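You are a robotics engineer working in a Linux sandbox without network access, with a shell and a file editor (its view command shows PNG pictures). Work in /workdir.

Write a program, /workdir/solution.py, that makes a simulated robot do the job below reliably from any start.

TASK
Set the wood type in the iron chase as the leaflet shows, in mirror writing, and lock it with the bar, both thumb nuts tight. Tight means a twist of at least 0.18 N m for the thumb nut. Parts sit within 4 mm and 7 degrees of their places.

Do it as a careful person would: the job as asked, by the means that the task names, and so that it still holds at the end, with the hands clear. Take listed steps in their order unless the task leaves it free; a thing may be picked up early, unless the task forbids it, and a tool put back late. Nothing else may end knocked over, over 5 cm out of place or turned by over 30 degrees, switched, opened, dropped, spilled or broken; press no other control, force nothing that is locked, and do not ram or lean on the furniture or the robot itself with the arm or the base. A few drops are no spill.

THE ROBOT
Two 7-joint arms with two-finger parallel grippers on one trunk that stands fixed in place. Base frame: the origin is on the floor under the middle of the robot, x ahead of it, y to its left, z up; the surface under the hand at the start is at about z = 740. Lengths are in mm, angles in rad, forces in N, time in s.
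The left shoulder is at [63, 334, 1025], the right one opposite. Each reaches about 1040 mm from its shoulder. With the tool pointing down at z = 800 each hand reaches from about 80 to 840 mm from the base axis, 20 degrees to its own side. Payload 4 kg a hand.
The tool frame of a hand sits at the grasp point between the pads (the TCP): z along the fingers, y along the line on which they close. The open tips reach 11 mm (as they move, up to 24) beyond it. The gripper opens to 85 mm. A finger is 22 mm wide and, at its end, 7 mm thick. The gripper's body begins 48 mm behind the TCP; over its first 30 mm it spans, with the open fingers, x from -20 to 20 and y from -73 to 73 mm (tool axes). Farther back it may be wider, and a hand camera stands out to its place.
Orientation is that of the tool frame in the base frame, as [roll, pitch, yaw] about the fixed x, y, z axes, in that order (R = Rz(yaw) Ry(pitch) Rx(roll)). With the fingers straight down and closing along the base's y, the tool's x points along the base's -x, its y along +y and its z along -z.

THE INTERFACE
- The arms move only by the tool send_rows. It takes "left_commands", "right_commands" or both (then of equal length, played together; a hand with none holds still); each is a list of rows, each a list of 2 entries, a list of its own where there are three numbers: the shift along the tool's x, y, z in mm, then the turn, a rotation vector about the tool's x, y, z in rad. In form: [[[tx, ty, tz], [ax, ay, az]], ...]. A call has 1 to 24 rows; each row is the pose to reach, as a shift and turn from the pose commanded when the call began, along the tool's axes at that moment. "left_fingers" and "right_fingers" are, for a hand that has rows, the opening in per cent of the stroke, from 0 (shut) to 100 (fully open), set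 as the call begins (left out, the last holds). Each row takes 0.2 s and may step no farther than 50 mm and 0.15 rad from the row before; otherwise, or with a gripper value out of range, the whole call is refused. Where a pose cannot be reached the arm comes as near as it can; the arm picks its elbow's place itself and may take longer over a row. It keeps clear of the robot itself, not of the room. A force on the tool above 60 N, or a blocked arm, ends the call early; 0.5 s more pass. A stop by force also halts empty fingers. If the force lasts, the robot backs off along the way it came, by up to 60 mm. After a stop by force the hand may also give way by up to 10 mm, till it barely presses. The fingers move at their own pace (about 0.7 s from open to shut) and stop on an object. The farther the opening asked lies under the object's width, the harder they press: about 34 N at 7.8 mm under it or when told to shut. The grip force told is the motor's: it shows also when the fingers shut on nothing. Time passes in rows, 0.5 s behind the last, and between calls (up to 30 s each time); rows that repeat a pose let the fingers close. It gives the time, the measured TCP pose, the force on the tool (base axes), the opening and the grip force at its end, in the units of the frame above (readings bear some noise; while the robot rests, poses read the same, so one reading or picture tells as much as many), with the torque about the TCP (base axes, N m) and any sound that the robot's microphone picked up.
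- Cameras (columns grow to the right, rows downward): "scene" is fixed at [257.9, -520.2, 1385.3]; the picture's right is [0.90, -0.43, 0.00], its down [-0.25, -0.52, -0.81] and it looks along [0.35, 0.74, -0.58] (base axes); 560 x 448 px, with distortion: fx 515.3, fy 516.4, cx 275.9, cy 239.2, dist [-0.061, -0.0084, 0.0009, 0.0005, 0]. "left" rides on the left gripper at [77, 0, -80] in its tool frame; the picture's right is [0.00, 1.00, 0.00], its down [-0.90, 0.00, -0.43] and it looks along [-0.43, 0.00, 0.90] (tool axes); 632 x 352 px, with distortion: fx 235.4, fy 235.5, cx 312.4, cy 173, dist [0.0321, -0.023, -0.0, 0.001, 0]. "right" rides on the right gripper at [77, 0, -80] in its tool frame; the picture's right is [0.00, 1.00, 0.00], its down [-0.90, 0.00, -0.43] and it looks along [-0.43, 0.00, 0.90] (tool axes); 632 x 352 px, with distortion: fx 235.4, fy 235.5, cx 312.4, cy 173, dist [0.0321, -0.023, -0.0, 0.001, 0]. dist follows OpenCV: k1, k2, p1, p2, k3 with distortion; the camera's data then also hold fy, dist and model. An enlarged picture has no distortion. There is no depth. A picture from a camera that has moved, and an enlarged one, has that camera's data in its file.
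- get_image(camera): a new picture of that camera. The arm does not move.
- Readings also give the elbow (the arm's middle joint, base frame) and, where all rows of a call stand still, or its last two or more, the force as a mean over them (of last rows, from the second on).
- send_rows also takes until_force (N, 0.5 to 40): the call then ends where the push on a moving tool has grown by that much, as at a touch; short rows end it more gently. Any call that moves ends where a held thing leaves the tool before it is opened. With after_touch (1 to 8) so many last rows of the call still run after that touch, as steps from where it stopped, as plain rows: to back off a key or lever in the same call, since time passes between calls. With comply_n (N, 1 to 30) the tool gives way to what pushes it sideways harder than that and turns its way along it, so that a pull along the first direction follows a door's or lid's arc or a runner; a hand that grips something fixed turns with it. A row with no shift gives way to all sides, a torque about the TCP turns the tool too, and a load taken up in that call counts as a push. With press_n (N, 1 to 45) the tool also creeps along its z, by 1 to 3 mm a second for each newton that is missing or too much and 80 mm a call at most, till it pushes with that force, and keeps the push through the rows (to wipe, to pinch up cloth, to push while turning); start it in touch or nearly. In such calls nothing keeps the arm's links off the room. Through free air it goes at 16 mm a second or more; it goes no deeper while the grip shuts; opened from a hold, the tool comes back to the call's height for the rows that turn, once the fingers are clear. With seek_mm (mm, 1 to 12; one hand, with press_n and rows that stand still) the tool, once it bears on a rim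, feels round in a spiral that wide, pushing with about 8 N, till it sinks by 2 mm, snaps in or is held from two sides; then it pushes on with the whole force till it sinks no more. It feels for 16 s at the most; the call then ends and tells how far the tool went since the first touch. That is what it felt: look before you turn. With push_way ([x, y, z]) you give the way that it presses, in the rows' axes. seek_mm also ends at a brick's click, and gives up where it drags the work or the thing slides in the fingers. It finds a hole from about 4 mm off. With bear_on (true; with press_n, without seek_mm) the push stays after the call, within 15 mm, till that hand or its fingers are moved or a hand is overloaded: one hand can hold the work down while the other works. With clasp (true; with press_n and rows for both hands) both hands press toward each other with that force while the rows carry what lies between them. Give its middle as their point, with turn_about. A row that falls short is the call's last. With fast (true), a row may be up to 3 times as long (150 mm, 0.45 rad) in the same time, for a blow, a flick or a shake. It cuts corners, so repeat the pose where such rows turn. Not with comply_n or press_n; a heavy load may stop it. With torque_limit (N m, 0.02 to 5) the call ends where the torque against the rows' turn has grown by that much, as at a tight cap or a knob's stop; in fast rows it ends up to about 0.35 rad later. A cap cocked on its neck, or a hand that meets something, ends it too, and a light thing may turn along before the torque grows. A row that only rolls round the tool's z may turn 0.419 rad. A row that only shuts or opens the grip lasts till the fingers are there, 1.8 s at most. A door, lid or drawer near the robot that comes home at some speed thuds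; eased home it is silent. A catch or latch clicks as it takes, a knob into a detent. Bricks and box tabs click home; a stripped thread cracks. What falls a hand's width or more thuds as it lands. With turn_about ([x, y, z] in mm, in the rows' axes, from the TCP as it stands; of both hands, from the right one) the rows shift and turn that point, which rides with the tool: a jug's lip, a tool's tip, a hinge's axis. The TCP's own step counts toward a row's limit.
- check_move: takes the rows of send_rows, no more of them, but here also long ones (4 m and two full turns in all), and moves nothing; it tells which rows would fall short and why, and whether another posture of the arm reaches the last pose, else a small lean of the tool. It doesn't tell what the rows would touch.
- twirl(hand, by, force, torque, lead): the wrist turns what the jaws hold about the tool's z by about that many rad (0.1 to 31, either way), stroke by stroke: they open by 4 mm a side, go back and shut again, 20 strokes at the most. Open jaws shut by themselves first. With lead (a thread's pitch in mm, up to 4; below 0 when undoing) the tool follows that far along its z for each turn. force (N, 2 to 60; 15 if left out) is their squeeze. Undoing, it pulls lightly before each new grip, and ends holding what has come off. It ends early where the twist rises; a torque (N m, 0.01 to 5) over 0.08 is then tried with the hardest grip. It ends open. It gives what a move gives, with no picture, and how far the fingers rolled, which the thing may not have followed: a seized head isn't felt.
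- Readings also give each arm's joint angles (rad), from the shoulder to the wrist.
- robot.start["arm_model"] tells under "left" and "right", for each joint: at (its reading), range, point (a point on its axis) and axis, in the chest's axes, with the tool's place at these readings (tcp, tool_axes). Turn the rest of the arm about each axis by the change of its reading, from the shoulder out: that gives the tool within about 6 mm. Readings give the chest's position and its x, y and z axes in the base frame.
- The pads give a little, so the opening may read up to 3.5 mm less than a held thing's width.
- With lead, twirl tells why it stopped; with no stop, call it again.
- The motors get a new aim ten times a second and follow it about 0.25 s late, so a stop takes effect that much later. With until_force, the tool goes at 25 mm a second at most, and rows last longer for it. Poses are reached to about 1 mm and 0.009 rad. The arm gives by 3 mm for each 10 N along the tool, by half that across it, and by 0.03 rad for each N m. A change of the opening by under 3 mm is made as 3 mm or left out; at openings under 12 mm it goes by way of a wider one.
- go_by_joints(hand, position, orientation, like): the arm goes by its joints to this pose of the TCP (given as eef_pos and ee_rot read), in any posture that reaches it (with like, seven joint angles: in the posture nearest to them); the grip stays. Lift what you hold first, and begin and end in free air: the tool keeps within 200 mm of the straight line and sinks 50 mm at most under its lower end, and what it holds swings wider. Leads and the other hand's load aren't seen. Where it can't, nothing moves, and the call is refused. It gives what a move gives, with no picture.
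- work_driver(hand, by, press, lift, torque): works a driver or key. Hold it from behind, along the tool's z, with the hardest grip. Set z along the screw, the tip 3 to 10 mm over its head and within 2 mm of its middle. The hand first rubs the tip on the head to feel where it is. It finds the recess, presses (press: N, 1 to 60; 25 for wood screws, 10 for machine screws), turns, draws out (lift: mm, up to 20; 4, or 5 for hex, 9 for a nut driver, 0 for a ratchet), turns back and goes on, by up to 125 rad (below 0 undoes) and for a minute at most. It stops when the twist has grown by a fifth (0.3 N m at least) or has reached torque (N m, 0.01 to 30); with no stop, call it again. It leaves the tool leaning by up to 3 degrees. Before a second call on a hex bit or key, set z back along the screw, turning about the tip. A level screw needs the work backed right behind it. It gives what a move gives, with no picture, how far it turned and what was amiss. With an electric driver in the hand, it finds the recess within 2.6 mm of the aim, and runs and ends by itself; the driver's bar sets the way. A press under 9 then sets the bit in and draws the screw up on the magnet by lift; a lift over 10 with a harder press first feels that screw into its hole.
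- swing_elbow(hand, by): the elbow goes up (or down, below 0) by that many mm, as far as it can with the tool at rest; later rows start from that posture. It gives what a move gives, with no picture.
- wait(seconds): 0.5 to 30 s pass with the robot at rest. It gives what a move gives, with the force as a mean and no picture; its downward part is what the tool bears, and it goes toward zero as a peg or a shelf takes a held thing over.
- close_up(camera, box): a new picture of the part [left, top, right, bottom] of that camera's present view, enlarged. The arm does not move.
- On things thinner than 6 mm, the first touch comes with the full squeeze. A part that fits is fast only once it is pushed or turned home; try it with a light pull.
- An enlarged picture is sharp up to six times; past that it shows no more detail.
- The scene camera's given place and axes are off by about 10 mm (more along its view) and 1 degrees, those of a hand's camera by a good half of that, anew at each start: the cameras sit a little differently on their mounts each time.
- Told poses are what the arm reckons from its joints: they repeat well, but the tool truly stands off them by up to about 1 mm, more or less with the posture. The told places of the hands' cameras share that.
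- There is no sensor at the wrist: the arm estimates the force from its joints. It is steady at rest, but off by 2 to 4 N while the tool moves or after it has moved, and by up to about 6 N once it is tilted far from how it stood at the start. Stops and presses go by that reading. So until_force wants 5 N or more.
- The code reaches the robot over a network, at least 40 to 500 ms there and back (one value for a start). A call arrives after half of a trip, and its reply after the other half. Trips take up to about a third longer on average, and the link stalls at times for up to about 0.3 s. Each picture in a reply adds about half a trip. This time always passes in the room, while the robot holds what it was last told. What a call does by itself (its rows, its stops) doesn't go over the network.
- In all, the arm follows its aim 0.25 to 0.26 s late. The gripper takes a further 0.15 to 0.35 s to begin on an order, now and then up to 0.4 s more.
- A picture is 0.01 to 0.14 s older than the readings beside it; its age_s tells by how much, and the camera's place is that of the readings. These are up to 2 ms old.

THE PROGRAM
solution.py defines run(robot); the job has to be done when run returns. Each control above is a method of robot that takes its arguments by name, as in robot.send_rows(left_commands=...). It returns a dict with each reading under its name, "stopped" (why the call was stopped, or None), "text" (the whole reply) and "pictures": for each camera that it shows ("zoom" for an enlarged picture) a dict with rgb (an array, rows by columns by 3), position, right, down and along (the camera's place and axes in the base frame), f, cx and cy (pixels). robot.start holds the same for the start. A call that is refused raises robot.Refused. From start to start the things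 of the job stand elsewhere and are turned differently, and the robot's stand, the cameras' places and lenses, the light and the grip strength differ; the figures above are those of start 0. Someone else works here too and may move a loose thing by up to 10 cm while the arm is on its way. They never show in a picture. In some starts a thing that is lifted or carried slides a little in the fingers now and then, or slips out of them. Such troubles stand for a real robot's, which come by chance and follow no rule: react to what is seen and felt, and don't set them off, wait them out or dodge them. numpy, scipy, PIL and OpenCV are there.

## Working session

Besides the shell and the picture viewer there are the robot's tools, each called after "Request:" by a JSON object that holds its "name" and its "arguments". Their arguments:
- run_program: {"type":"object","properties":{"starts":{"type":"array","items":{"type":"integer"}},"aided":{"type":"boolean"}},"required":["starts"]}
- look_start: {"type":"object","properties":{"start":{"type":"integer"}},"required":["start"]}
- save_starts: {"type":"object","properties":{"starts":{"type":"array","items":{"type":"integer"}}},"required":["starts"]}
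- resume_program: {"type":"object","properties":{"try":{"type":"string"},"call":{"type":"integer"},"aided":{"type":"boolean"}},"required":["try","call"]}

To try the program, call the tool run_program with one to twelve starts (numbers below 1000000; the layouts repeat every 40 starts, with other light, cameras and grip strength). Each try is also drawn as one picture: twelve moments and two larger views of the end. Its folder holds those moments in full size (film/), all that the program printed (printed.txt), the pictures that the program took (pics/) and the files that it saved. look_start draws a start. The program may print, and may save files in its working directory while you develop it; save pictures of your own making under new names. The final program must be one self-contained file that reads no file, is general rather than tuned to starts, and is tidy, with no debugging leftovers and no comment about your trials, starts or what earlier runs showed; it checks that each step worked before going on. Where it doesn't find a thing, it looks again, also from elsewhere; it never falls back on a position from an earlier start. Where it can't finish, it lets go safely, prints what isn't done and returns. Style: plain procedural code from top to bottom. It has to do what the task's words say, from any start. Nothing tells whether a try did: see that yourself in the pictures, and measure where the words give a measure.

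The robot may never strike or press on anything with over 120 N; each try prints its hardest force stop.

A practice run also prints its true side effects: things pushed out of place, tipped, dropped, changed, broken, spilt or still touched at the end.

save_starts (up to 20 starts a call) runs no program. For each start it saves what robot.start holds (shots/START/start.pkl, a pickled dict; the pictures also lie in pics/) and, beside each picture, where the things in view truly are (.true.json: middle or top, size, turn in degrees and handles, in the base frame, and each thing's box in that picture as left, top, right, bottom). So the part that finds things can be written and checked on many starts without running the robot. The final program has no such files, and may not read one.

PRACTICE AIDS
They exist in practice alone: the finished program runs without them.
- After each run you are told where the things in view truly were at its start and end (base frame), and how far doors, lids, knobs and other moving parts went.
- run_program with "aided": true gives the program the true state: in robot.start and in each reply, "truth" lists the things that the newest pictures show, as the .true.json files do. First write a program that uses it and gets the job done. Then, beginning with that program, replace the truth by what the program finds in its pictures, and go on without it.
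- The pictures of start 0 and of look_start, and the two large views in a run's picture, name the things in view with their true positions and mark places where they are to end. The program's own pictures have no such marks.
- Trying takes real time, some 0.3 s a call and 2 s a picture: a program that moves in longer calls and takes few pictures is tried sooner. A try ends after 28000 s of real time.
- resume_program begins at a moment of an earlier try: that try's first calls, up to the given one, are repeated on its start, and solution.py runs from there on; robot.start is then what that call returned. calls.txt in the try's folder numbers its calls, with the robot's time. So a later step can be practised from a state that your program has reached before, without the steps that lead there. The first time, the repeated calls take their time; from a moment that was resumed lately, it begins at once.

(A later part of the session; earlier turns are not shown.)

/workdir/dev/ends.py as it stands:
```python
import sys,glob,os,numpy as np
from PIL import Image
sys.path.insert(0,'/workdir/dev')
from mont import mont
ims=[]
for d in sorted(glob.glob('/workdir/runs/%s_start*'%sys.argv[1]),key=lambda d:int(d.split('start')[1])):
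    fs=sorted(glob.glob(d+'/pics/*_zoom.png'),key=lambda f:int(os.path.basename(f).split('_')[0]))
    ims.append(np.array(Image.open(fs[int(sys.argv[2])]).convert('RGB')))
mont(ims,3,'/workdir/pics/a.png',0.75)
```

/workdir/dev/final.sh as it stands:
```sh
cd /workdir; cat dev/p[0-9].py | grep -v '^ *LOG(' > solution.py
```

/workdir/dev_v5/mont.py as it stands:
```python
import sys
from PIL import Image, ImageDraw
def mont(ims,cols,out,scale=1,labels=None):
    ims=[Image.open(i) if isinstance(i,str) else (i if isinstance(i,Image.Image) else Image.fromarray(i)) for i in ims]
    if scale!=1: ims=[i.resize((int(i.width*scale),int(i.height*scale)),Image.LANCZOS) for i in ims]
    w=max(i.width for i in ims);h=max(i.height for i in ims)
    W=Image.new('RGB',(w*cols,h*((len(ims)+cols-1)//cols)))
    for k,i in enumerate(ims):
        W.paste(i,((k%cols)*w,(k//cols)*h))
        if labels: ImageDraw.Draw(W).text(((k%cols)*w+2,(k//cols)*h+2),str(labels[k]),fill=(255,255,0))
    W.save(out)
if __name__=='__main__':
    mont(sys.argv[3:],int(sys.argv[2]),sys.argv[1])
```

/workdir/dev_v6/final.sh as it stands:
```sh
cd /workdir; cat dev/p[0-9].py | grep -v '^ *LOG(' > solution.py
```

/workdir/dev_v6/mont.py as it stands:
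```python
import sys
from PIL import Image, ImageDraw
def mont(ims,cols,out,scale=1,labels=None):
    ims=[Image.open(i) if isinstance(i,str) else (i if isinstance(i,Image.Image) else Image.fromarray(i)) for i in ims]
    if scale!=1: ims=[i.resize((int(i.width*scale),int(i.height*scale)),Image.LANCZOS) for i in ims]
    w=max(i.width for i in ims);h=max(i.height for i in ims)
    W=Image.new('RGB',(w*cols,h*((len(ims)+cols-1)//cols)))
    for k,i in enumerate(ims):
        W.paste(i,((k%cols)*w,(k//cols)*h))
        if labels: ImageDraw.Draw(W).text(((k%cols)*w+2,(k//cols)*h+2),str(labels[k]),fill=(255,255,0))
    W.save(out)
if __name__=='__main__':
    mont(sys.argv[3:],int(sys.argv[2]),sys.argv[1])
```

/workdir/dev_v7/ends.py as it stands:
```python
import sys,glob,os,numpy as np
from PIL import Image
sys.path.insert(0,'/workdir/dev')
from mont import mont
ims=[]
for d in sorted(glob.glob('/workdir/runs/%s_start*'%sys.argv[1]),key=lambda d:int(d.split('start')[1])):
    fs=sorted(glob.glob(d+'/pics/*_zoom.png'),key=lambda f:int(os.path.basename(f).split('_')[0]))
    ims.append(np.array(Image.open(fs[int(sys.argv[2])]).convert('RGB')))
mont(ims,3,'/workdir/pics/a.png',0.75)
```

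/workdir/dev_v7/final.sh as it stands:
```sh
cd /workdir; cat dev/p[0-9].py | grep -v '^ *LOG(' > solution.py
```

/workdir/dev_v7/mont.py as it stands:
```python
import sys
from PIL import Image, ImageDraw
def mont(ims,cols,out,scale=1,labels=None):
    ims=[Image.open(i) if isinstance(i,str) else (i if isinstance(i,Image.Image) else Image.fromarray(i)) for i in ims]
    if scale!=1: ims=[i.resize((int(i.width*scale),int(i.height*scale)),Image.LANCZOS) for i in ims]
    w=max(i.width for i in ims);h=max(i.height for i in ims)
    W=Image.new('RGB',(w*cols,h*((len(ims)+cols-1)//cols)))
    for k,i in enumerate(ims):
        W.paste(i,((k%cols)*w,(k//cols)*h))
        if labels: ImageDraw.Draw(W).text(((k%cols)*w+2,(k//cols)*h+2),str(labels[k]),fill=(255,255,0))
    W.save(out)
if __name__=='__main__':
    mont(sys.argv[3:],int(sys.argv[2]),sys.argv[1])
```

View /workdir/pics/a.png

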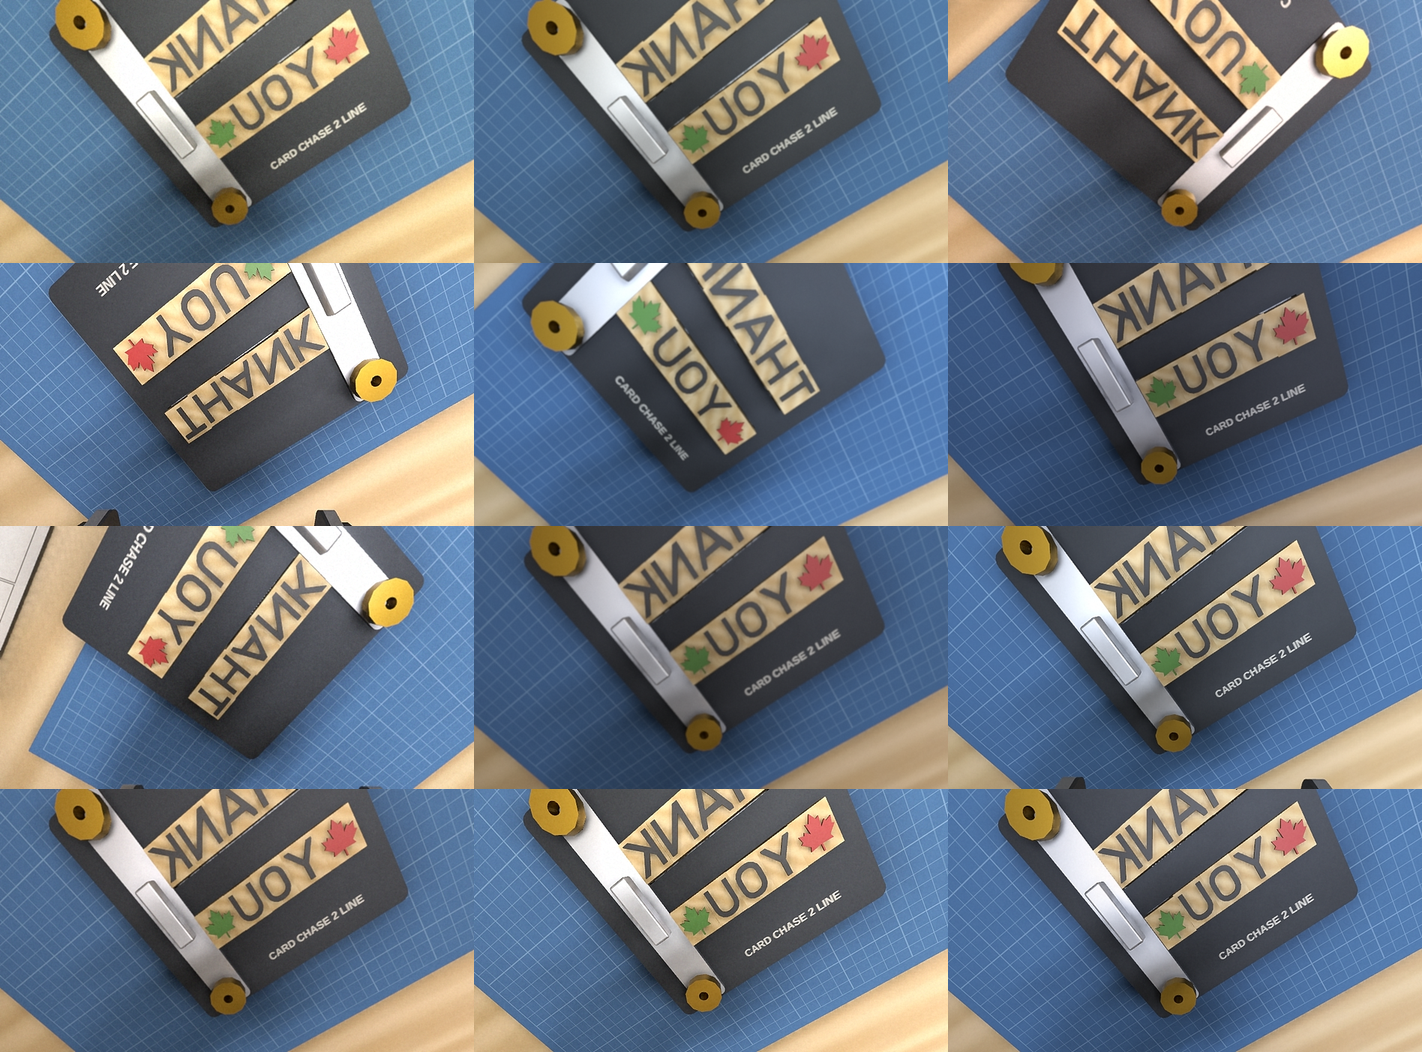

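```bash
cd /workdir && sh dev/final.sh && md5sum solution.py && python3 -c "import ast;ast.parse(open('solution.py').read())" && awk 'length>120{print FILENAME": "FNR}' solution.py; grep -nE "LOG|pickle|open\(|truth|/workdir" solution.py; diff final_053.py solution.py; sed -n 1,30p solution.py
```

```text
885674b5d8ee5762f70a7d137c1ed423  solution.py
1492,1494c1492,1495
<     """Lower the bar over the studs and into the slots."""
<     for x, y in ((0, 0), (-1, 0), (1, 0), (0, 1.2), (0, -1.2)):
<         if lower(cell, job, beside(cell, goal, [x, y, -1])) < 5.5:
---
>     """Lower the bar over the studs and into the slots. It rises away from the type, so as not to drag that up."""
>     for x, y in ((0, 0), (-1.2, 0), (-2.4, 0), (1.2, 0), (0, 1.2), (0, -1.2)):
>         height = lower(cell, job, beside(cell, goal, [x, y, -1]))
>         if height < 5.5:
1496c1497,1499
<         move(cell, job.hand, shift(Z * 15) @ goal @ job.grasp, 3)
---
>         clear = max(height, STUDS[0, 2]) + 2
>         for offset in ([x, y, clear], [-4, 0, clear + 2]):
>             move(cell, job.hand, beside(cell, goal, offset) @ job.grasp, 3)
1534,1535c1537,1543
<     if not carry(cell, job, shift(Z * {"nut": 14, "bar": 26}.get(name, 28)) @ job.target):
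<         if holds(cell, job):
---
>     for height in {"nut": [14], "bar": [85, 26]}.get(name, [28]):      # low down, the bar hides the chase's edge
>         if not carry(cell, job, shift(Z * height) @ cell.chase @ target):
>             if holds(cell, job):
>                 put_aside(cell, job)
>             return False
>         view = see_grip(cell, job)
>         if view is None or not see_chase(cell, view):
1537,1543c1545,1547
<         return False
<     view = see_grip(cell, job)
<     if view is None or not see_chase(cell, view):
<         put_aside(cell, job)
<         if view is not None:
<             learn_bench(cell)
<         return False
---
>             if view is not None:
>                 learn_bench(cell)
>             return False
1597a1602,1603
>             if name == "bar" and loose(cell, name):      # a block may have shifted into its way
>                 set_type(cell)
"""Set THANK / YOU in mirror writing in the iron chase and lock it with the bar and nuts.

The hand cameras are calibrated on the chase, and each part is found by fitting its edges to views
from several sides. It is then taken to its place, by way of a free spot if it has to be turned over,
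and checked there. A part that has been moved or dropped is searched for anew.

Lengths are in mm, angles in rad, poses are 4 x 4 matrices in the base frame.
"""
from functools import lru_cache
from itertools import product
from types import SimpleNamespace as Record

import cv2
import numpy as np
from numpy.lib.stride_tricks import sliding_window_view
from scipy.ndimage import distance_transform_edt
from scipy.spatial.transform import Rotation

DEG = np.pi / 180
X, Y, Z = np.eye(3)


class Unfinished(Exception):
    """The job cannot be carried on."""


# ---------------------------------------------------------------- poses

def unit(v):
    return v / np.maximum(np.linalg.norm(v, axis=-1, keepdims=True), 1e-9)
```

Request:
{"name": "run_program", "arguments": {"starts": [141,142,143,144,145,146,147,148,149,160]}}

```text
start 141: the program ran to its end; ended at 1204 s after 631 calls; force stops 0; side effects: none; picture: runs/061_start141/film.png
truly, at the start (base frame, mm): iron chase middle [635.0, 60.0, 763.0], turned -90.0 degrees; letter t block middle [411.0, 189.0, 752.0], turned 63.0 degrees; letter h block middle [508.0, -83.0, 761.0], turned -149.0 degrees; letter a block middle [630.0, 352.0, 752.0], turned 136.0 degrees; letter n block middle [492.0, -7.0, 761.0], turned 142.0 degrees; letter k block middle [758.0, 195.0, 761.0], turned 162.0 degrees; red leaf block middle [477.0, 279.0, 761.0], turned -65.0 degrees; letter y block middle [600.0, -76.0, 761.0], turned 18.0 degrees; letter o block middle [424.0, -8.0, 752.0], turned -39.0 degrees; letter u block middle [721.0, 334.0, 752.0], turned 62.0 degrees; green leaf block middle [768.0, 151.0, 761.0], turned -17.0 degrees; locking bar middle [456.0, 101.0, 760.0], turned 127.0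 degrees; thumb nut middle [759.0, 275.0, 757.0], turned -5.0 degrees; thumb nut middle [788.0, 88.0, 752.0], turned 91.0 degrees; blue project board middle [625.0, 60.0, 744.0], turned -90.0 degrees; yellow leaf blotter middle [527.0, -263.0, 763.0], turned -90.0 degrees
truly, at the end (base frame, mm): iron chase middle [635.0, 62.0, 763.0], turned -90.0 degrees; letter t block middle [659.0, 4.0, 769.0], turned -90.0 degrees; letter h block middle [659.0, 25.0, 769.0], turned -90.0 degrees; letter a block middle [659.0, 48.0, 769.0], turned -90.0 degrees; letter n block middle [659.0, 71.0, 769.0], turned 90.0 degrees; letter k block middle [659.0, 93.0, 769.0], turned -90.0 degrees; red leaf block middle [611.0, 6.0, 769.0], turned -90.0 degrees; letter y block middle [611.0, 28.0, 769.0], turned -90.0 degrees; letter o block middle [612.0, 50.0, 769.0], turned -90.0 degrees; letter u block middle [612.0, 70.0, 769.0], turned -90.0 degrees; green leaf block middle [612.0, 92.0, 769.0], turned -90.0 degrees; locking bar middle [636.0, 117.0, 772.0], turned 90.0 degrees; thumb nut middle [703.0, 117.0, 780.0], turned -112.0 degrees; thumb nut middle [567.0, 117.0, 780.0], turned 64.0 degrees; wing nut middle [530.0, -392.0, 758.0], turned 0.0 degrees; yellow leaf blotter middle [527.0, -263.0, 763.0], turned -90.0 degrees
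The type is set and locked, both thumb nuts tight.

start 142: the program ran to its end; ended at 1174 s after 593 calls; force stops 0; side effects: none; picture: runs/061_start142/film.png
truly, at the start (base frame, mm): iron chase middle [635.0, 60.0, 763.0], turned -90.0 degrees; letter t block middle [401.0, 161.0, 752.0], turned 63.0 degrees; letter h block middle [737.0, -129.0, 761.0], turned -48.0 degrees; letter a block middle [581.0, 221.0, 761.0], turned -50.0 degrees; letter n block middle [528.0, -90.0, 761.0], turned -99.0 degrees; letter k block middle [606.0, 314.0, 752.0], turned 71.0 degrees; red leaf block middle [636.0, 261.0, 761.0], turned 36.0 degrees; letter y block middle [366.0, 34.0, 752.0], turned -104.0 degrees; letter o block middle [757.0, 63.0, 761.0], turned 138.0 degrees; letter u block middle [714.0, 181.0, 761.0], turned -150.0 degrees; green leaf block middle [667.0, 193.0, 761.0], turned -97.0 degrees; locking bar middle [507.0, 60.0, 763.0], turned 0.0 degrees; thumb nut middle [479.0, 202.0, 757.0], turned -62.0 degrees; thumb nut middle [418.0, 32.0, 748.0], turned 2.0 degrees; yellow leaf blotter middle [527.0, -263.0, 763.0], turned -90.0 degrees; blue project board middle [625.0, 60.0, 744.0], turned -90.0 degrees
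truly, at the end (base frame, mm): iron chase middle [635.0, 60.0, 763.0], turned -90.0 degrees; letter t block middle [659.0, 2.0, 769.0], turned -90.0 degrees; letter h block middle [659.0, 23.0, 769.0], turned -90.0 degrees; letter a block middle [659.0, 46.0, 769.0], turned -90.0 degrees; letter n block middle [658.0, 70.0, 769.0], turned -90.0 degrees; letter k block middle [659.0, 92.0, 769.0], turned -90.0 degrees; red leaf block middle [611.0, 4.0, 769.0], turned -90.0 degrees; letter y block middle [611.0, 27.0, 769.0], turned -90.0 degrees; letter o block middle [611.0, 48.0, 769.0], turned 90.0 degrees; letter u block middle [611.0, 68.0, 769.0], turned -90.0 degrees; green leaf block middle [611.0, 91.0, 769.0], turned -90.0 degrees; locking bar middle [635.0, 116.0, 772.0], turned -90.0 degrees; thumb nut middle [703.0, 115.0, 780.0], turned -168.0 degrees; thumb nut middle [567.0, 116.0, 780.0], turned -150.0 degrees; wing nut middle [530.0, -392.0, 758.0], turned 0.0 degrees; yellow leaf blotter middle [527.0, -263.0, 763.0], turned -90.0 degrees
The type is set and locked, both thumb nuts tight.

start 143: the program ran to its end; ended at 1367 s after 627 calls; force stops 0; side effects: none; picture: runs/061_start143/film.png
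truly, at the start (base frame, mm): iron chase middle [645.0, 81.0, 763.0], turned -88.0 degrees; letter t block middle [758.0, 174.0, 761.0], turned 60.0 degrees; letter h block middle [628.0, -83.0, 761.0], turned -87.0 degrees; letter a block middle [747.0, 243.0, 761.0], turned -61.0 degrees; letter n block middle [567.0, -52.0, 761.0], turned 101.0 degrees; letter k block middle [424.0, 348.0, 752.0], turned 57.0 degrees; red leaf block middle [710.0, 329.0, 752.0], turned 143.0 degrees; letter y block middle [442.0, -94.0, 752.0], turned -141.0 degrees; letter o block middle [760.0, -69.0, 761.0], turned -90.0 degrees; letter u block middle [826.0, 268.0, 752.0], turned 22.0 degrees; green leaf block middle [430.0, 126.0, 752.0], turned 143.0 degrees; locking bar middle [497.0, 143.0, 763.0], turned -174.0 degrees; thumb nut middle [588.0, 355.0, 748.0], turned -92.0 degrees; thumb nut middle [394.0, 67.0, 748.0], turned -82.0 degrees; yellow leaf blotter middle [527.0, -263.0, 763.0], turned -90.0 degrees; press lid middle [625.0, -263.0, 767.0], turned -90.0 degrees
truly, at the end (base frame, mm): iron chase middle [644.0, 82.0, 763.0], turned -88.0 degrees; letter t block middle [670.0, 25.0, 769.0], turned -88.0 degrees; letter h block middle [670.0, 46.0, 769.0], turned -88.0 degrees; letter a block middle [668.0, 69.0, 769.0], turned -88.0 degrees; letter n block middle [668.0, 92.0, 769.0], turned 92.0 degrees; letter k block middle [667.0, 114.0, 769.0], turned -88.0 degrees; red leaf block middle [621.0, 25.0, 769.0], turned -88.0 degrees; letter y block middle [621.0, 48.0, 769.0], turned -88.0 degrees; letter o block middle [621.0, 69.0, 769.0], turned -88.0 degrees; letter u block middle [620.0, 90.0, 769.0], turned -88.0 degrees; green leaf block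 middle [619.0, 112.0, 769.0], turned -88.0 degrees; locking bar middle [642.0, 138.0, 772.0], turned 92.0 degrees; thumb nut middle [574.0, 135.0, 780.0], turned -100.0 degrees; thumb nut middle [710.0, 140.0, 780.0], turned 178.0 degrees; wing nut middle [530.0, -392.0, 758.0], turned 0.0 degrees; yellow leaf blotter middle [527.0, -263.0, 763.0], turned -90.0 degrees
The type is set and locked, both thumb nuts tight.

start 144: the program ran to its end; ended at 1263 s after 572 calls; force stops 0; side effects: none; picture: runs/061_start144/film.png
truly, at the start (base frame, mm): iron chase middle [635.0, 60.0, 763.0], turned -90.0 degrees; letter t block middle [437.0, -35.0, 752.0], turned 18.0 degrees; letter h block middle [590.0, -54.0, 761.0], turned -89.0 degrees; letter a block middle [568.0, 240.0, 761.0], turned 116.0 degrees; letter n block middle [723.0, -108.0, 761.0], turned -173.0 degrees; letter k block middle [776.0, 340.0, 752.0], turned -159.0 degrees; red leaf block middle [620.0, 386.0, 752.0], turned 20.0 degrees; letter y block middle [768.0, -80.0, 761.0], turned 52.0 degrees; letter o block middle [626.0, -102.0, 761.0], turned 124.0 degrees; letter u block middle [704.0, 220.0, 761.0], turned -120.0 degrees; green leaf block middle [491.0, -82.0, 761.0], turned 14.0 degrees; locking bar middle [447.0, 186.0, 759.0], turned 104.0 degrees; thumb nut middle [757.0, 91.0, 757.0], turned -97.0 degrees; thumb nut middle [431.0, 106.0, 748.0], turned -49.0 degrees; steel washer middle [530.0, -501.0, 760.0], turned -90.0 degrees; steel washer middle [530.0, -449.0, 760.0], turned -90.0 degrees
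truly, at the end (base frame, mm): iron chase middle [636.0, 62.0, 763.0], turned -90.0 degrees; letter t block middle [660.0, 4.0, 769.0], turned -90.0 degrees; letter h block middle [660.0, 25.0, 769.0], turned -90.0 degrees; letter a block middle [660.0, 48.0, 769.0], turned -90.0 degrees; letter n block middle [660.0, 72.0, 769.0], turned 90.0 degrees; letter k block middle [660.0, 94.0, 769.0], turned -90.0 degrees; red leaf block middle [612.0, 6.0, 769.0], turned -90.0 degrees; letter y block middle [612.0, 29.0, 769.0], turned -90.0 degrees; letter o block middle [612.0, 50.0, 769.0], turned 90.0 degrees; letter u block middle [612.0, 70.0, 769.0], turned -90.0 degrees; green leaf block middle [612.0, 92.0, 769.0], turned -90.0 degrees; locking bar middle [636.0, 117.0, 772.0], turned -90.0 degrees; thumb nut middle [568.0, 118.0, 780.0], turned 162.0 degrees; thumb nut middle [704.0, 117.0, 780.0], turned -80.0 degrees; wing nut middle [530.0, -392.0, 758.0], turned 0.0 degrees; yellow leaf blotter middle [527.0, -263.0, 763.0], turned -90.0 degrees
The type is set and locked, both thumb nuts tight.

start 145: the program ran to its end; ended at 1259 s after 622 calls; force stops 0; side effects: none; picture: runs/061_start145/film.png
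truly, at the start (base frame, mm): iron chase middle [635.0, 60.0, 763.0], turned -90.0 degrees; letter t block middle [765.0, 268.0, 761.0], turned -157.0 degrees; letter h block middle [746.0, -136.0, 761.0], turned 103.0 degrees; letter a block middle [773.0, 20.0, 761.0], turned -130.0 degrees; letter n block middle [763.0, 108.0, 761.0], turned 139.0 degrees; letter k block middle [591.0, -67.0, 761.0], turned -15.0 degrees; red leaf block middle [762.0, 213.0, 761.0], turned 8.0 degrees; letter y block middle [798.0, -52.0, 751.0], turned -165.0 degrees; letter o block middle [608.0, -119.0, 761.0], turned -58.0 degrees; letter u block middle [438.0, 118.0, 752.0], turned 173.0 degrees; green leaf block middle [492.0, -22.0, 761.0], turned 115.0 degrees; locking bar middle [671.0, 336.0, 754.0], turned -165.0 degrees; thumb nut middle [547.0, 273.0, 757.0], turned -73.0 degrees; thumb nut middle [360.0, 172.0, 748.0], turned -10.0 degrees; yellow leaf blotter middle [527.0, -263.0, 763.0], turned -90.0 degrees; press lid middle [625.0, -263.0, 767.0], turned -90.0 degrees
truly, at the end (base frame, mm): iron chase middle [634.0, 60.0, 763.0], turned -90.0 degrees; letter t block middle [658.0, 2.0, 769.0], turned -90.0 degrees; letter h block middle [659.0, 23.0, 769.0], turned -90.0 degrees; letter a block middle [658.0, 46.0, 769.0], turned -90.0 degrees; letter n block middle [658.0, 69.0, 769.0], turned -90.0 degrees; letter k block middle [658.0, 91.0, 769.0], turned -90.0 degrees; red leaf block middle [610.0, 4.0, 769.0], turned -90.0 degrees; letter y block middle [610.0, 26.0, 769.0], turned -90.0 degrees; letter o block middle [610.0, 48.0, 769.0], turned -90.0 degrees; letter u block middle [610.0, 68.0, 769.0], turned -90.0 degrees; green leaf block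 middle [610.0, 90.0, 769.0], turned -90.0 degrees; locking bar middle [634.0, 115.0, 772.0], turned 90.0 degrees; thumb nut middle [702.0, 115.0, 780.0], turned -174.0 degrees; thumb nut middle [566.0, 115.0, 780.0], turned -117.0 degrees; wing nut middle [530.0, -392.0, 758.0], turned 0.0 degrees; yellow leaf blotter middle [527.0, -263.0, 763.0], turned -90.0 degrees
The type is set and locked, both thumb nuts tight.

start 146: the program ran to its end; ended at 1453 s after 751 calls; force stops 0; side effects: none; picture: runs/061_start146/film.png
truly, at the start (base frame, mm): iron chase middle [685.0, 60.0, 763.0], turned -90.0 degrees; letter t block middle [555.0, -35.0, 761.0], turned 164.0 degrees; letter h block middle [526.0, 25.0, 761.0], turned 31.0 degrees; letter a block middle [708.0, 249.0, 761.0], turned -93.0 degrees; letter n block middle [816.0, -79.0, 761.0], turned -44.0 degrees; letter k block middle [686.0, 327.0, 752.0], turned -128.0 degrees; red leaf block middle [617.0, 256.0, 761.0], turned 76.0 degrees; letter y block middle [640.0, -81.0, 761.0], turned 157.0 degrees; letter o block middle [809.0, 4.0, 761.0], turned -77.0 degrees; letter u block middle [576.0, 94.0, 761.0], turned 6.0 degrees; green leaf block middle [704.0, -57.0, 761.0], turned 121.0 degrees; locking bar middle [431.0, 89.0, 754.0], turned 27.0 degrees; thumb nut middle [817.0, 200.0, 757.0], turned 83.0 degrees; thumb nut middle [517.0, -124.0, 752.0], turned 42.0 degrees; yellow leaf blotter middle [577.0, -263.0, 763.0], turned -90.0 degrees; press lid middle [675.0, -263.0, 767.0], turned -90.0 degrees
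truly, at the end (base frame, mm): iron chase middle [685.0, 59.0, 763.0], turned -90.0 degrees; letter t block middle [709.0, 1.0, 769.0], turned -90.0 degrees; letter h block middle [709.0, 22.0, 769.0], turned -90.0 degrees; letter a block middle [709.0, 45.0, 769.0], turned -90.0 degrees; letter n block middle [709.0, 69.0, 769.0], turned -90.0 degrees; letter k block middle [709.0, 91.0, 769.0], turned -90.0 degrees; red leaf block middle [661.0, 3.0, 769.0], turned -90.0 degrees; letter y block middle [661.0, 26.0, 769.0], turned -90.0 degrees; letter o block middle [661.0, 47.0, 769.0], turned -90.0 degrees; letter u block middle [661.0, 67.0, 769.0], turned -90.0 degrees; green leaf block middle [661.0, 89.0, 769.0], turned -90.0 degrees; locking bar middle [685.0, 114.0, 772.0], turned 90.0 degrees; thumb nut middle [617.0, 115.0, 780.0], turned 0.0 degrees; thumb nut middle [753.0, 115.0, 780.0], turned 102.0 degrees; yellow leaf blotter middle [577.0, -263.0, 763.0], turned -90.0 degrees
A part was not picked up and is looked for again: K.
A part has slipped out of the fingers.
A part is not in its place yet and is taken again: K.
A part has slipped out of the fingers.
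The type is set and locked, both thumb nuts tight.

start 147: the program ran to its end; ended at 1302 s after 670 calls; force stops 0; side effects: none; picture: runs/061_start147/film.png
truly, at the start (base frame, mm): iron chase middle [635.0, 60.0, 763.0], turned -90.0 degrees; letter t block middle [682.0, 351.0, 752.0], turned 58.0 degrees; letter h block middle [584.0, -62.0, 761.0], turned -31.0 degrees; letter a block middle [562.0, 320.0, 752.0], turned -170.0 degrees; letter n block middle [443.0, -60.0, 752.0], turned -83.0 degrees; letter k block middle [762.0, 351.0, 752.0], turned 25.0 degrees; red leaf block middle [784.0, 248.0, 757.0], turned -133.0 degrees; letter y block middle [654.0, -64.0, 761.0], turned 178.0 degrees; letter o block middle [744.0, -90.0, 761.0], turned 115.0 degrees; letter u block middle [653.0, 198.0, 761.0], turned 121.0 degrees; green leaf block middle [421.0, 181.0, 752.0], turned 161.0 degrees; locking bar middle [390.0, 56.0, 754.0], turned -51.0 degrees; thumb nut middle [597.0, 229.0, 757.0], turned 71.0 degrees; thumb nut middle [784.0, 9.0, 751.0], turned 151.0 degrees; yellow leaf blotter middle [527.0, -263.0, 763.0], turned -90.0 degrees; blue project board middle [625.0, 60.0, 744.0], turned -90.0 degrees
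truly, at the end (base frame, mm): iron chase middle [634.0, 60.0, 763.0], turned -90.0 degrees; letter t block middle [658.0, 2.0, 769.0], turned -90.0 degrees; letter h block middle [659.0, 23.0, 769.0], turned 90.0 degrees; letter a block middle [658.0, 46.0, 769.0], turned -90.0 degrees; letter n block middle [658.0, 69.0, 769.0], turned -90.0 degrees; letter k block middle [658.0, 91.0, 769.0], turned -90.0 degrees; red leaf block middle [610.0, 4.0, 769.0], turned -90.0 degrees; letter y block middle [610.0, 26.0, 769.0], turned -90.0 degrees; letter o block middle [610.0, 48.0, 769.0], turned 90.0 degrees; letter u block middle [610.0, 68.0, 769.0], turned -90.0 degrees; green leaf block middle [610.0, 90.0, 769.0], turned -90.0 degrees; locking bar middle [634.0, 116.0, 772.0], turned -90.0 degrees; thumb nut middle [702.0, 115.0, 780.0], turned -62.0 degrees; thumb nut middle [566.0, 116.0, 780.0], turned 155.0 degrees; wing nut middle [530.0, -392.0, 758.0], turned 0.0 degrees; yellow leaf blotter middle [527.0, -263.0, 763.0], turned -90.0 degrees
A part was not picked up and is looked for again: T.
The type is set and locked, both thumb nuts tight.

start 148: the program ran to its end; ended at 1144 s after 617 calls; force stops 0; side effects: none; picture: runs/061_start148/film.png
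truly, at the start (base frame, mm): iron chase middle [635.0, 60.0, 763.0], turned -90.0 degrees; letter t block middle [614.0, 354.0, 752.0], turned 179.0 degrees; letter h block middle [400.0, 112.0, 752.0], turned -109.0 degrees; letter a block middle [477.0, 246.0, 761.0], turned -56.0 degrees; letter n block middle [767.0, 172.0, 761.0], turned -8.0 degrees; letter k block middle [464.0, 315.0, 752.0], turned 80.0 degrees; red leaf block middle [658.0, 340.0, 752.0], turned 80.0 degrees; letter y block middle [460.0, -42.0, 752.0], turned -101.0 degrees; letter o block middle [403.0, -43.0, 752.0], turned 144.0 degrees; letter u block middle [756.0, 256.0, 761.0], turned 67.0 degrees; green leaf block middle [745.0, -66.0, 761.0], turned 1.0 degrees; locking bar middle [507.0, 60.0, 763.0], turned 0.0 degrees; thumb nut middle [610.0, 227.0, 757.0], turned -83.0 degrees; thumb nut middle [396.0, -104.0, 748.0], turned 173.0 degrees; blue project board middle [625.0, 60.0, 744.0], turned -90.0 degrees; yellow leaf blotter middle [527.0, -263.0, 763.0], turned -90.0 degrees
truly, at the end (base frame, mm): iron chase middle [635.0, 59.0, 763.0], turned -90.0 degrees; letter t block middle [659.0, 1.0, 769.0], turned -90.0 degrees; letter h block middle [659.0, 22.0, 769.0], turned -90.0 degrees; letter a block middle [659.0, 45.0, 769.0], turned -90.0 degrees; letter n block middle [659.0, 68.0, 769.0], turned 90.0 degrees; letter k block middle [659.0, 90.0, 769.0], turned -90.0 degrees; red leaf block middle [611.0, 2.0, 769.0], turned -90.0 degrees; letter y block middle [611.0, 25.0, 769.0], turned -90.0 degrees; letter o block middle [611.0, 46.0, 769.0], turned 90.0 degrees; letter u block middle [611.0, 67.0, 769.0], turned -90.0 degrees; green leaf block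 middle [611.0, 89.0, 769.0], turned -90.0 degrees; locking bar middle [635.0, 114.0, 772.0], turned -90.0 degrees; thumb nut middle [567.0, 114.0, 780.0], turned -60.0 degrees; thumb nut middle [703.0, 114.0, 780.0], turned 143.0 degrees; wing nut middle [530.0, -392.0, 758.0], turned 0.0 degrees; yellow leaf blotter middle [527.0, -263.0, 763.0], turned -90.0 degrees
The type is set and locked, both thumb nuts tight.

start 149: the program ran to its end; ended at 1472 s after 732 calls; force stops 0; side effects: none; picture: runs/061_start149/film.png
truly, at the start (base frame, mm): iron chase middle [712.0, 72.0, 763.0], turned -6.0 degrees; letter t block middle [362.0, 116.0, 752.0], turned -45.0 degrees; letter h block middle [428.0, -62.0, 752.0], turned -56.0 degrees; letter a block middle [500.0, -32.0, 761.0], turned 92.0 degrees; letter n block middle [614.0, -133.0, 761.0], turned -21.0 degrees; letter k block middle [479.0, 204.0, 761.0], turned 90.0 degrees; red leaf block middle [811.0, 307.0, 752.0], turned 94.0 degrees; letter y block middle [768.0, -129.0, 761.0], turned -86.0 degrees; letter o block middle [548.0, 87.0, 761.0], turned -123.0 degrees; letter u block middle [419.0, 17.0, 752.0], turned 159.0 degrees; green leaf block middle [563.0, 174.0, 761.0], turned -76.0 degrees; locking bar middle [487.0, 92.0, 763.0], turned 176.0 degrees; thumb nut middle [548.0, 361.0, 748.0], turned 178.0 degrees; thumb nut middle [696.0, 236.0, 757.0], turned -135.0 degrees; yellow leaf blotter middle [527.0, -263.0, 763.0], turned -90.0 degrees; blue project board middle [625.0, 60.0, 744.0], turned -90.0 degrees
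truly, at the end (base frame, mm): iron chase middle [713.0, 72.0, 763.0], turned -6.0 degrees; letter t block middle [773.0, 90.0, 769.0], turned -6.0 degrees; letter h block middle [752.0, 92.0, 769.0], turned -6.0 degrees; letter a block middle [730.0, 94.0, 769.0], turned -6.0 degrees; letter n block middle [706.0, 97.0, 769.0], turned -6.0 degrees; letter k block middle [684.0, 100.0, 769.0], turned -6.0 degrees; red leaf block middle [766.0, 43.0, 769.0], turned -6.0 degrees; letter y block middle [744.0, 45.0, 769.0], turned -6.0 degrees; letter o block middle [723.0, 47.0, 769.0], turned 174.0 degrees; letter u block middle [702.0, 49.0, 769.0], turned -6.0 degrees; green leaf block middle [680.0, 52.0, 769.0], turned -6.0 degrees; locking bar middle [658.0, 78.0, 772.0], turned 174.0 degrees; thumb nut middle [650.0, 11.0, 780.0], turned 65.0 degrees; thumb nut middle [665.0, 146.0, 780.0], turned -128.0 degrees; wing nut middle [530.0, -392.0, 758.0], turned 0.0 degrees; yellow leaf blotter middle [527.0, -263.0, 763.0], turned -90.0 degrees
A part was not picked up and is looked for again: N.
The type is set and locked, both thumb nuts tight.

start 160: the program ran to its end; ended at 1118 s after 566 calls; force stops 0; side effects: none; picture: runs/061_start160/film.png
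truly, at the start (base frame, mm): iron chase middle [633.0, 72.0, 763.0], turned -90.0 degrees; letter t block middle [430.0, 110.0, 752.0], turned 60.0 degrees; letter h block middle [591.0, -76.0, 761.0], turned -85.0 degrees; letter a block middle [523.0, 356.0, 752.0], turned 87.0 degrees; letter n block middle [588.0, 190.0, 761.0], turned 111.0 degrees; letter k block middle [742.0, 109.0, 761.0], turned -8.0 degrees; red leaf block middle [490.0, 223.0, 761.0], turned 112.0 degrees; letter y block middle [477.0, -70.0, 761.0], turned 42.0 degrees; letter o block middle [594.0, 249.0, 761.0], turned -170.0 degrees; letter u block middle [676.0, 373.0, 752.0], turned 27.0 degrees; green leaf block middle [409.0, 43.0, 752.0], turned -41.0 degrees; locking bar middle [505.0, 73.0, 763.0], turned 0.0 degrees; thumb nut middle [763.0, 50.0, 757.0], turned -36.0 degrees; thumb nut middle [635.0, -89.0, 757.0], turned -97.0 degrees; steel washer middle [530.0, -501.0, 760.0], turned -90.0 degrees; steel washer middle [530.0, -449.0, 760.0], turned -90.0 degrees
truly, at the end (base frame, mm): iron chase middle [633.0, 72.0, 763.0], turned -90.0 degrees; letter t block middle [657.0, 14.0, 769.0], turned -90.0 degrees; letter h block middle [657.0, 35.0, 769.0], turned -90.0 degrees; letter a block middle [657.0, 58.0, 769.0], turned -90.0 degrees; letter n block middle [658.0, 82.0, 769.0], turned 90.0 degrees; letter k block middle [658.0, 104.0, 769.0], turned -90.0 degrees; red leaf block middle [609.0, 17.0, 769.0], turned -90.0 degrees; letter y block middle [609.0, 39.0, 769.0], turned -90.0 degrees; letter o block middle [610.0, 61.0, 769.0], turned 90.0 degrees; letter u block middle [610.0, 81.0, 769.0], turned -90.0 degrees; green leaf block middle [610.0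, 103.0, 769.0], turned -90.0 degrees; locking bar middle [634.0, 128.0, 772.0], turned -90.0 degrees; thumb nut middle [566.0, 128.0, 780.0], turned -123.0 degrees; thumb nut middle [702.0, 128.0, 780.0], turned 139.0 degrees; wing nut middle [530.0, -392.0, 758.0], turned 0.0 degrees; yellow leaf blotter middle [527.0, -263.0, 763.0], turned -90.0 degrees
The type is set and locked, both thumb nuts tight.
```

```bash
cd /workdir && md5sum solution.py runs/061_start141/solution.py && python dev/ends.py 061 -2; for r in runs/061_*; do echo "$r twirls: $(grep -c twirl $r/calls.txt)"; done; rm -rf __pycache__
```

```text
885674b5d8ee5762f70a7d137c1ed423  solution.py
885674b5d8ee5762f70a7d137c1ed423  runs/061_start141/solution.py
runs/061_start141 twirls: 13
runs/061_start142 twirls: 10
runs/061_start143 twirls: 17
runs/061_start144 twirls: 5
runs/061_start145 twirls: 10
runs/061_start146 twirls: 10
runs/061_start147 twirls: 13
runs/061_start148 twirls: 15
runs/061_start149 twirls: 16
runs/061_start160 twirls: 4
```

View /workdir/pics/a.png

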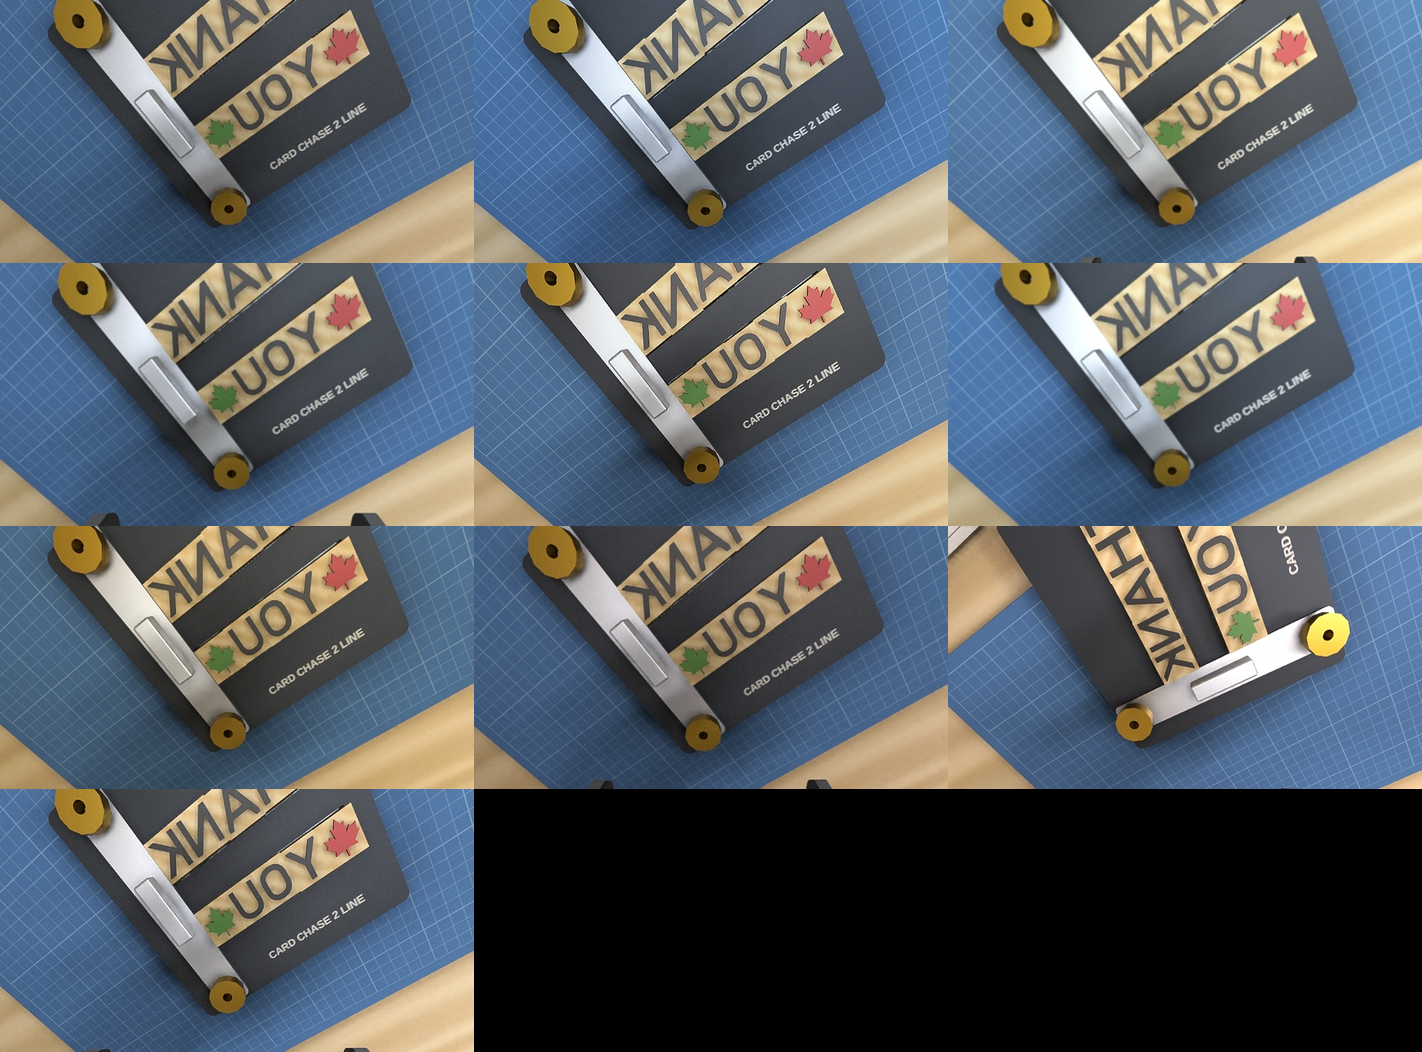

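View /workdir/runs/061_start146/film.png

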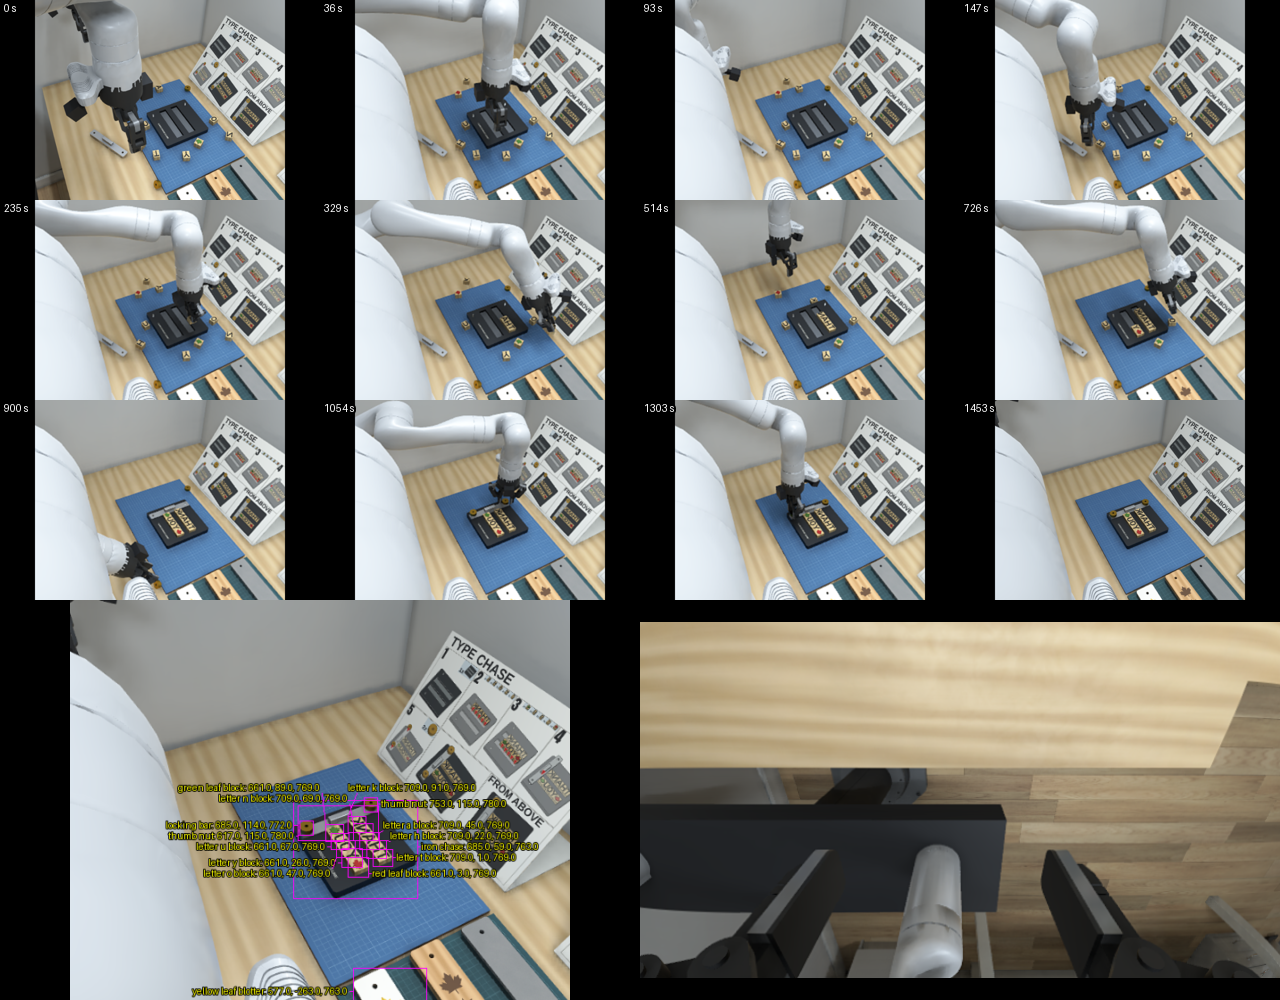

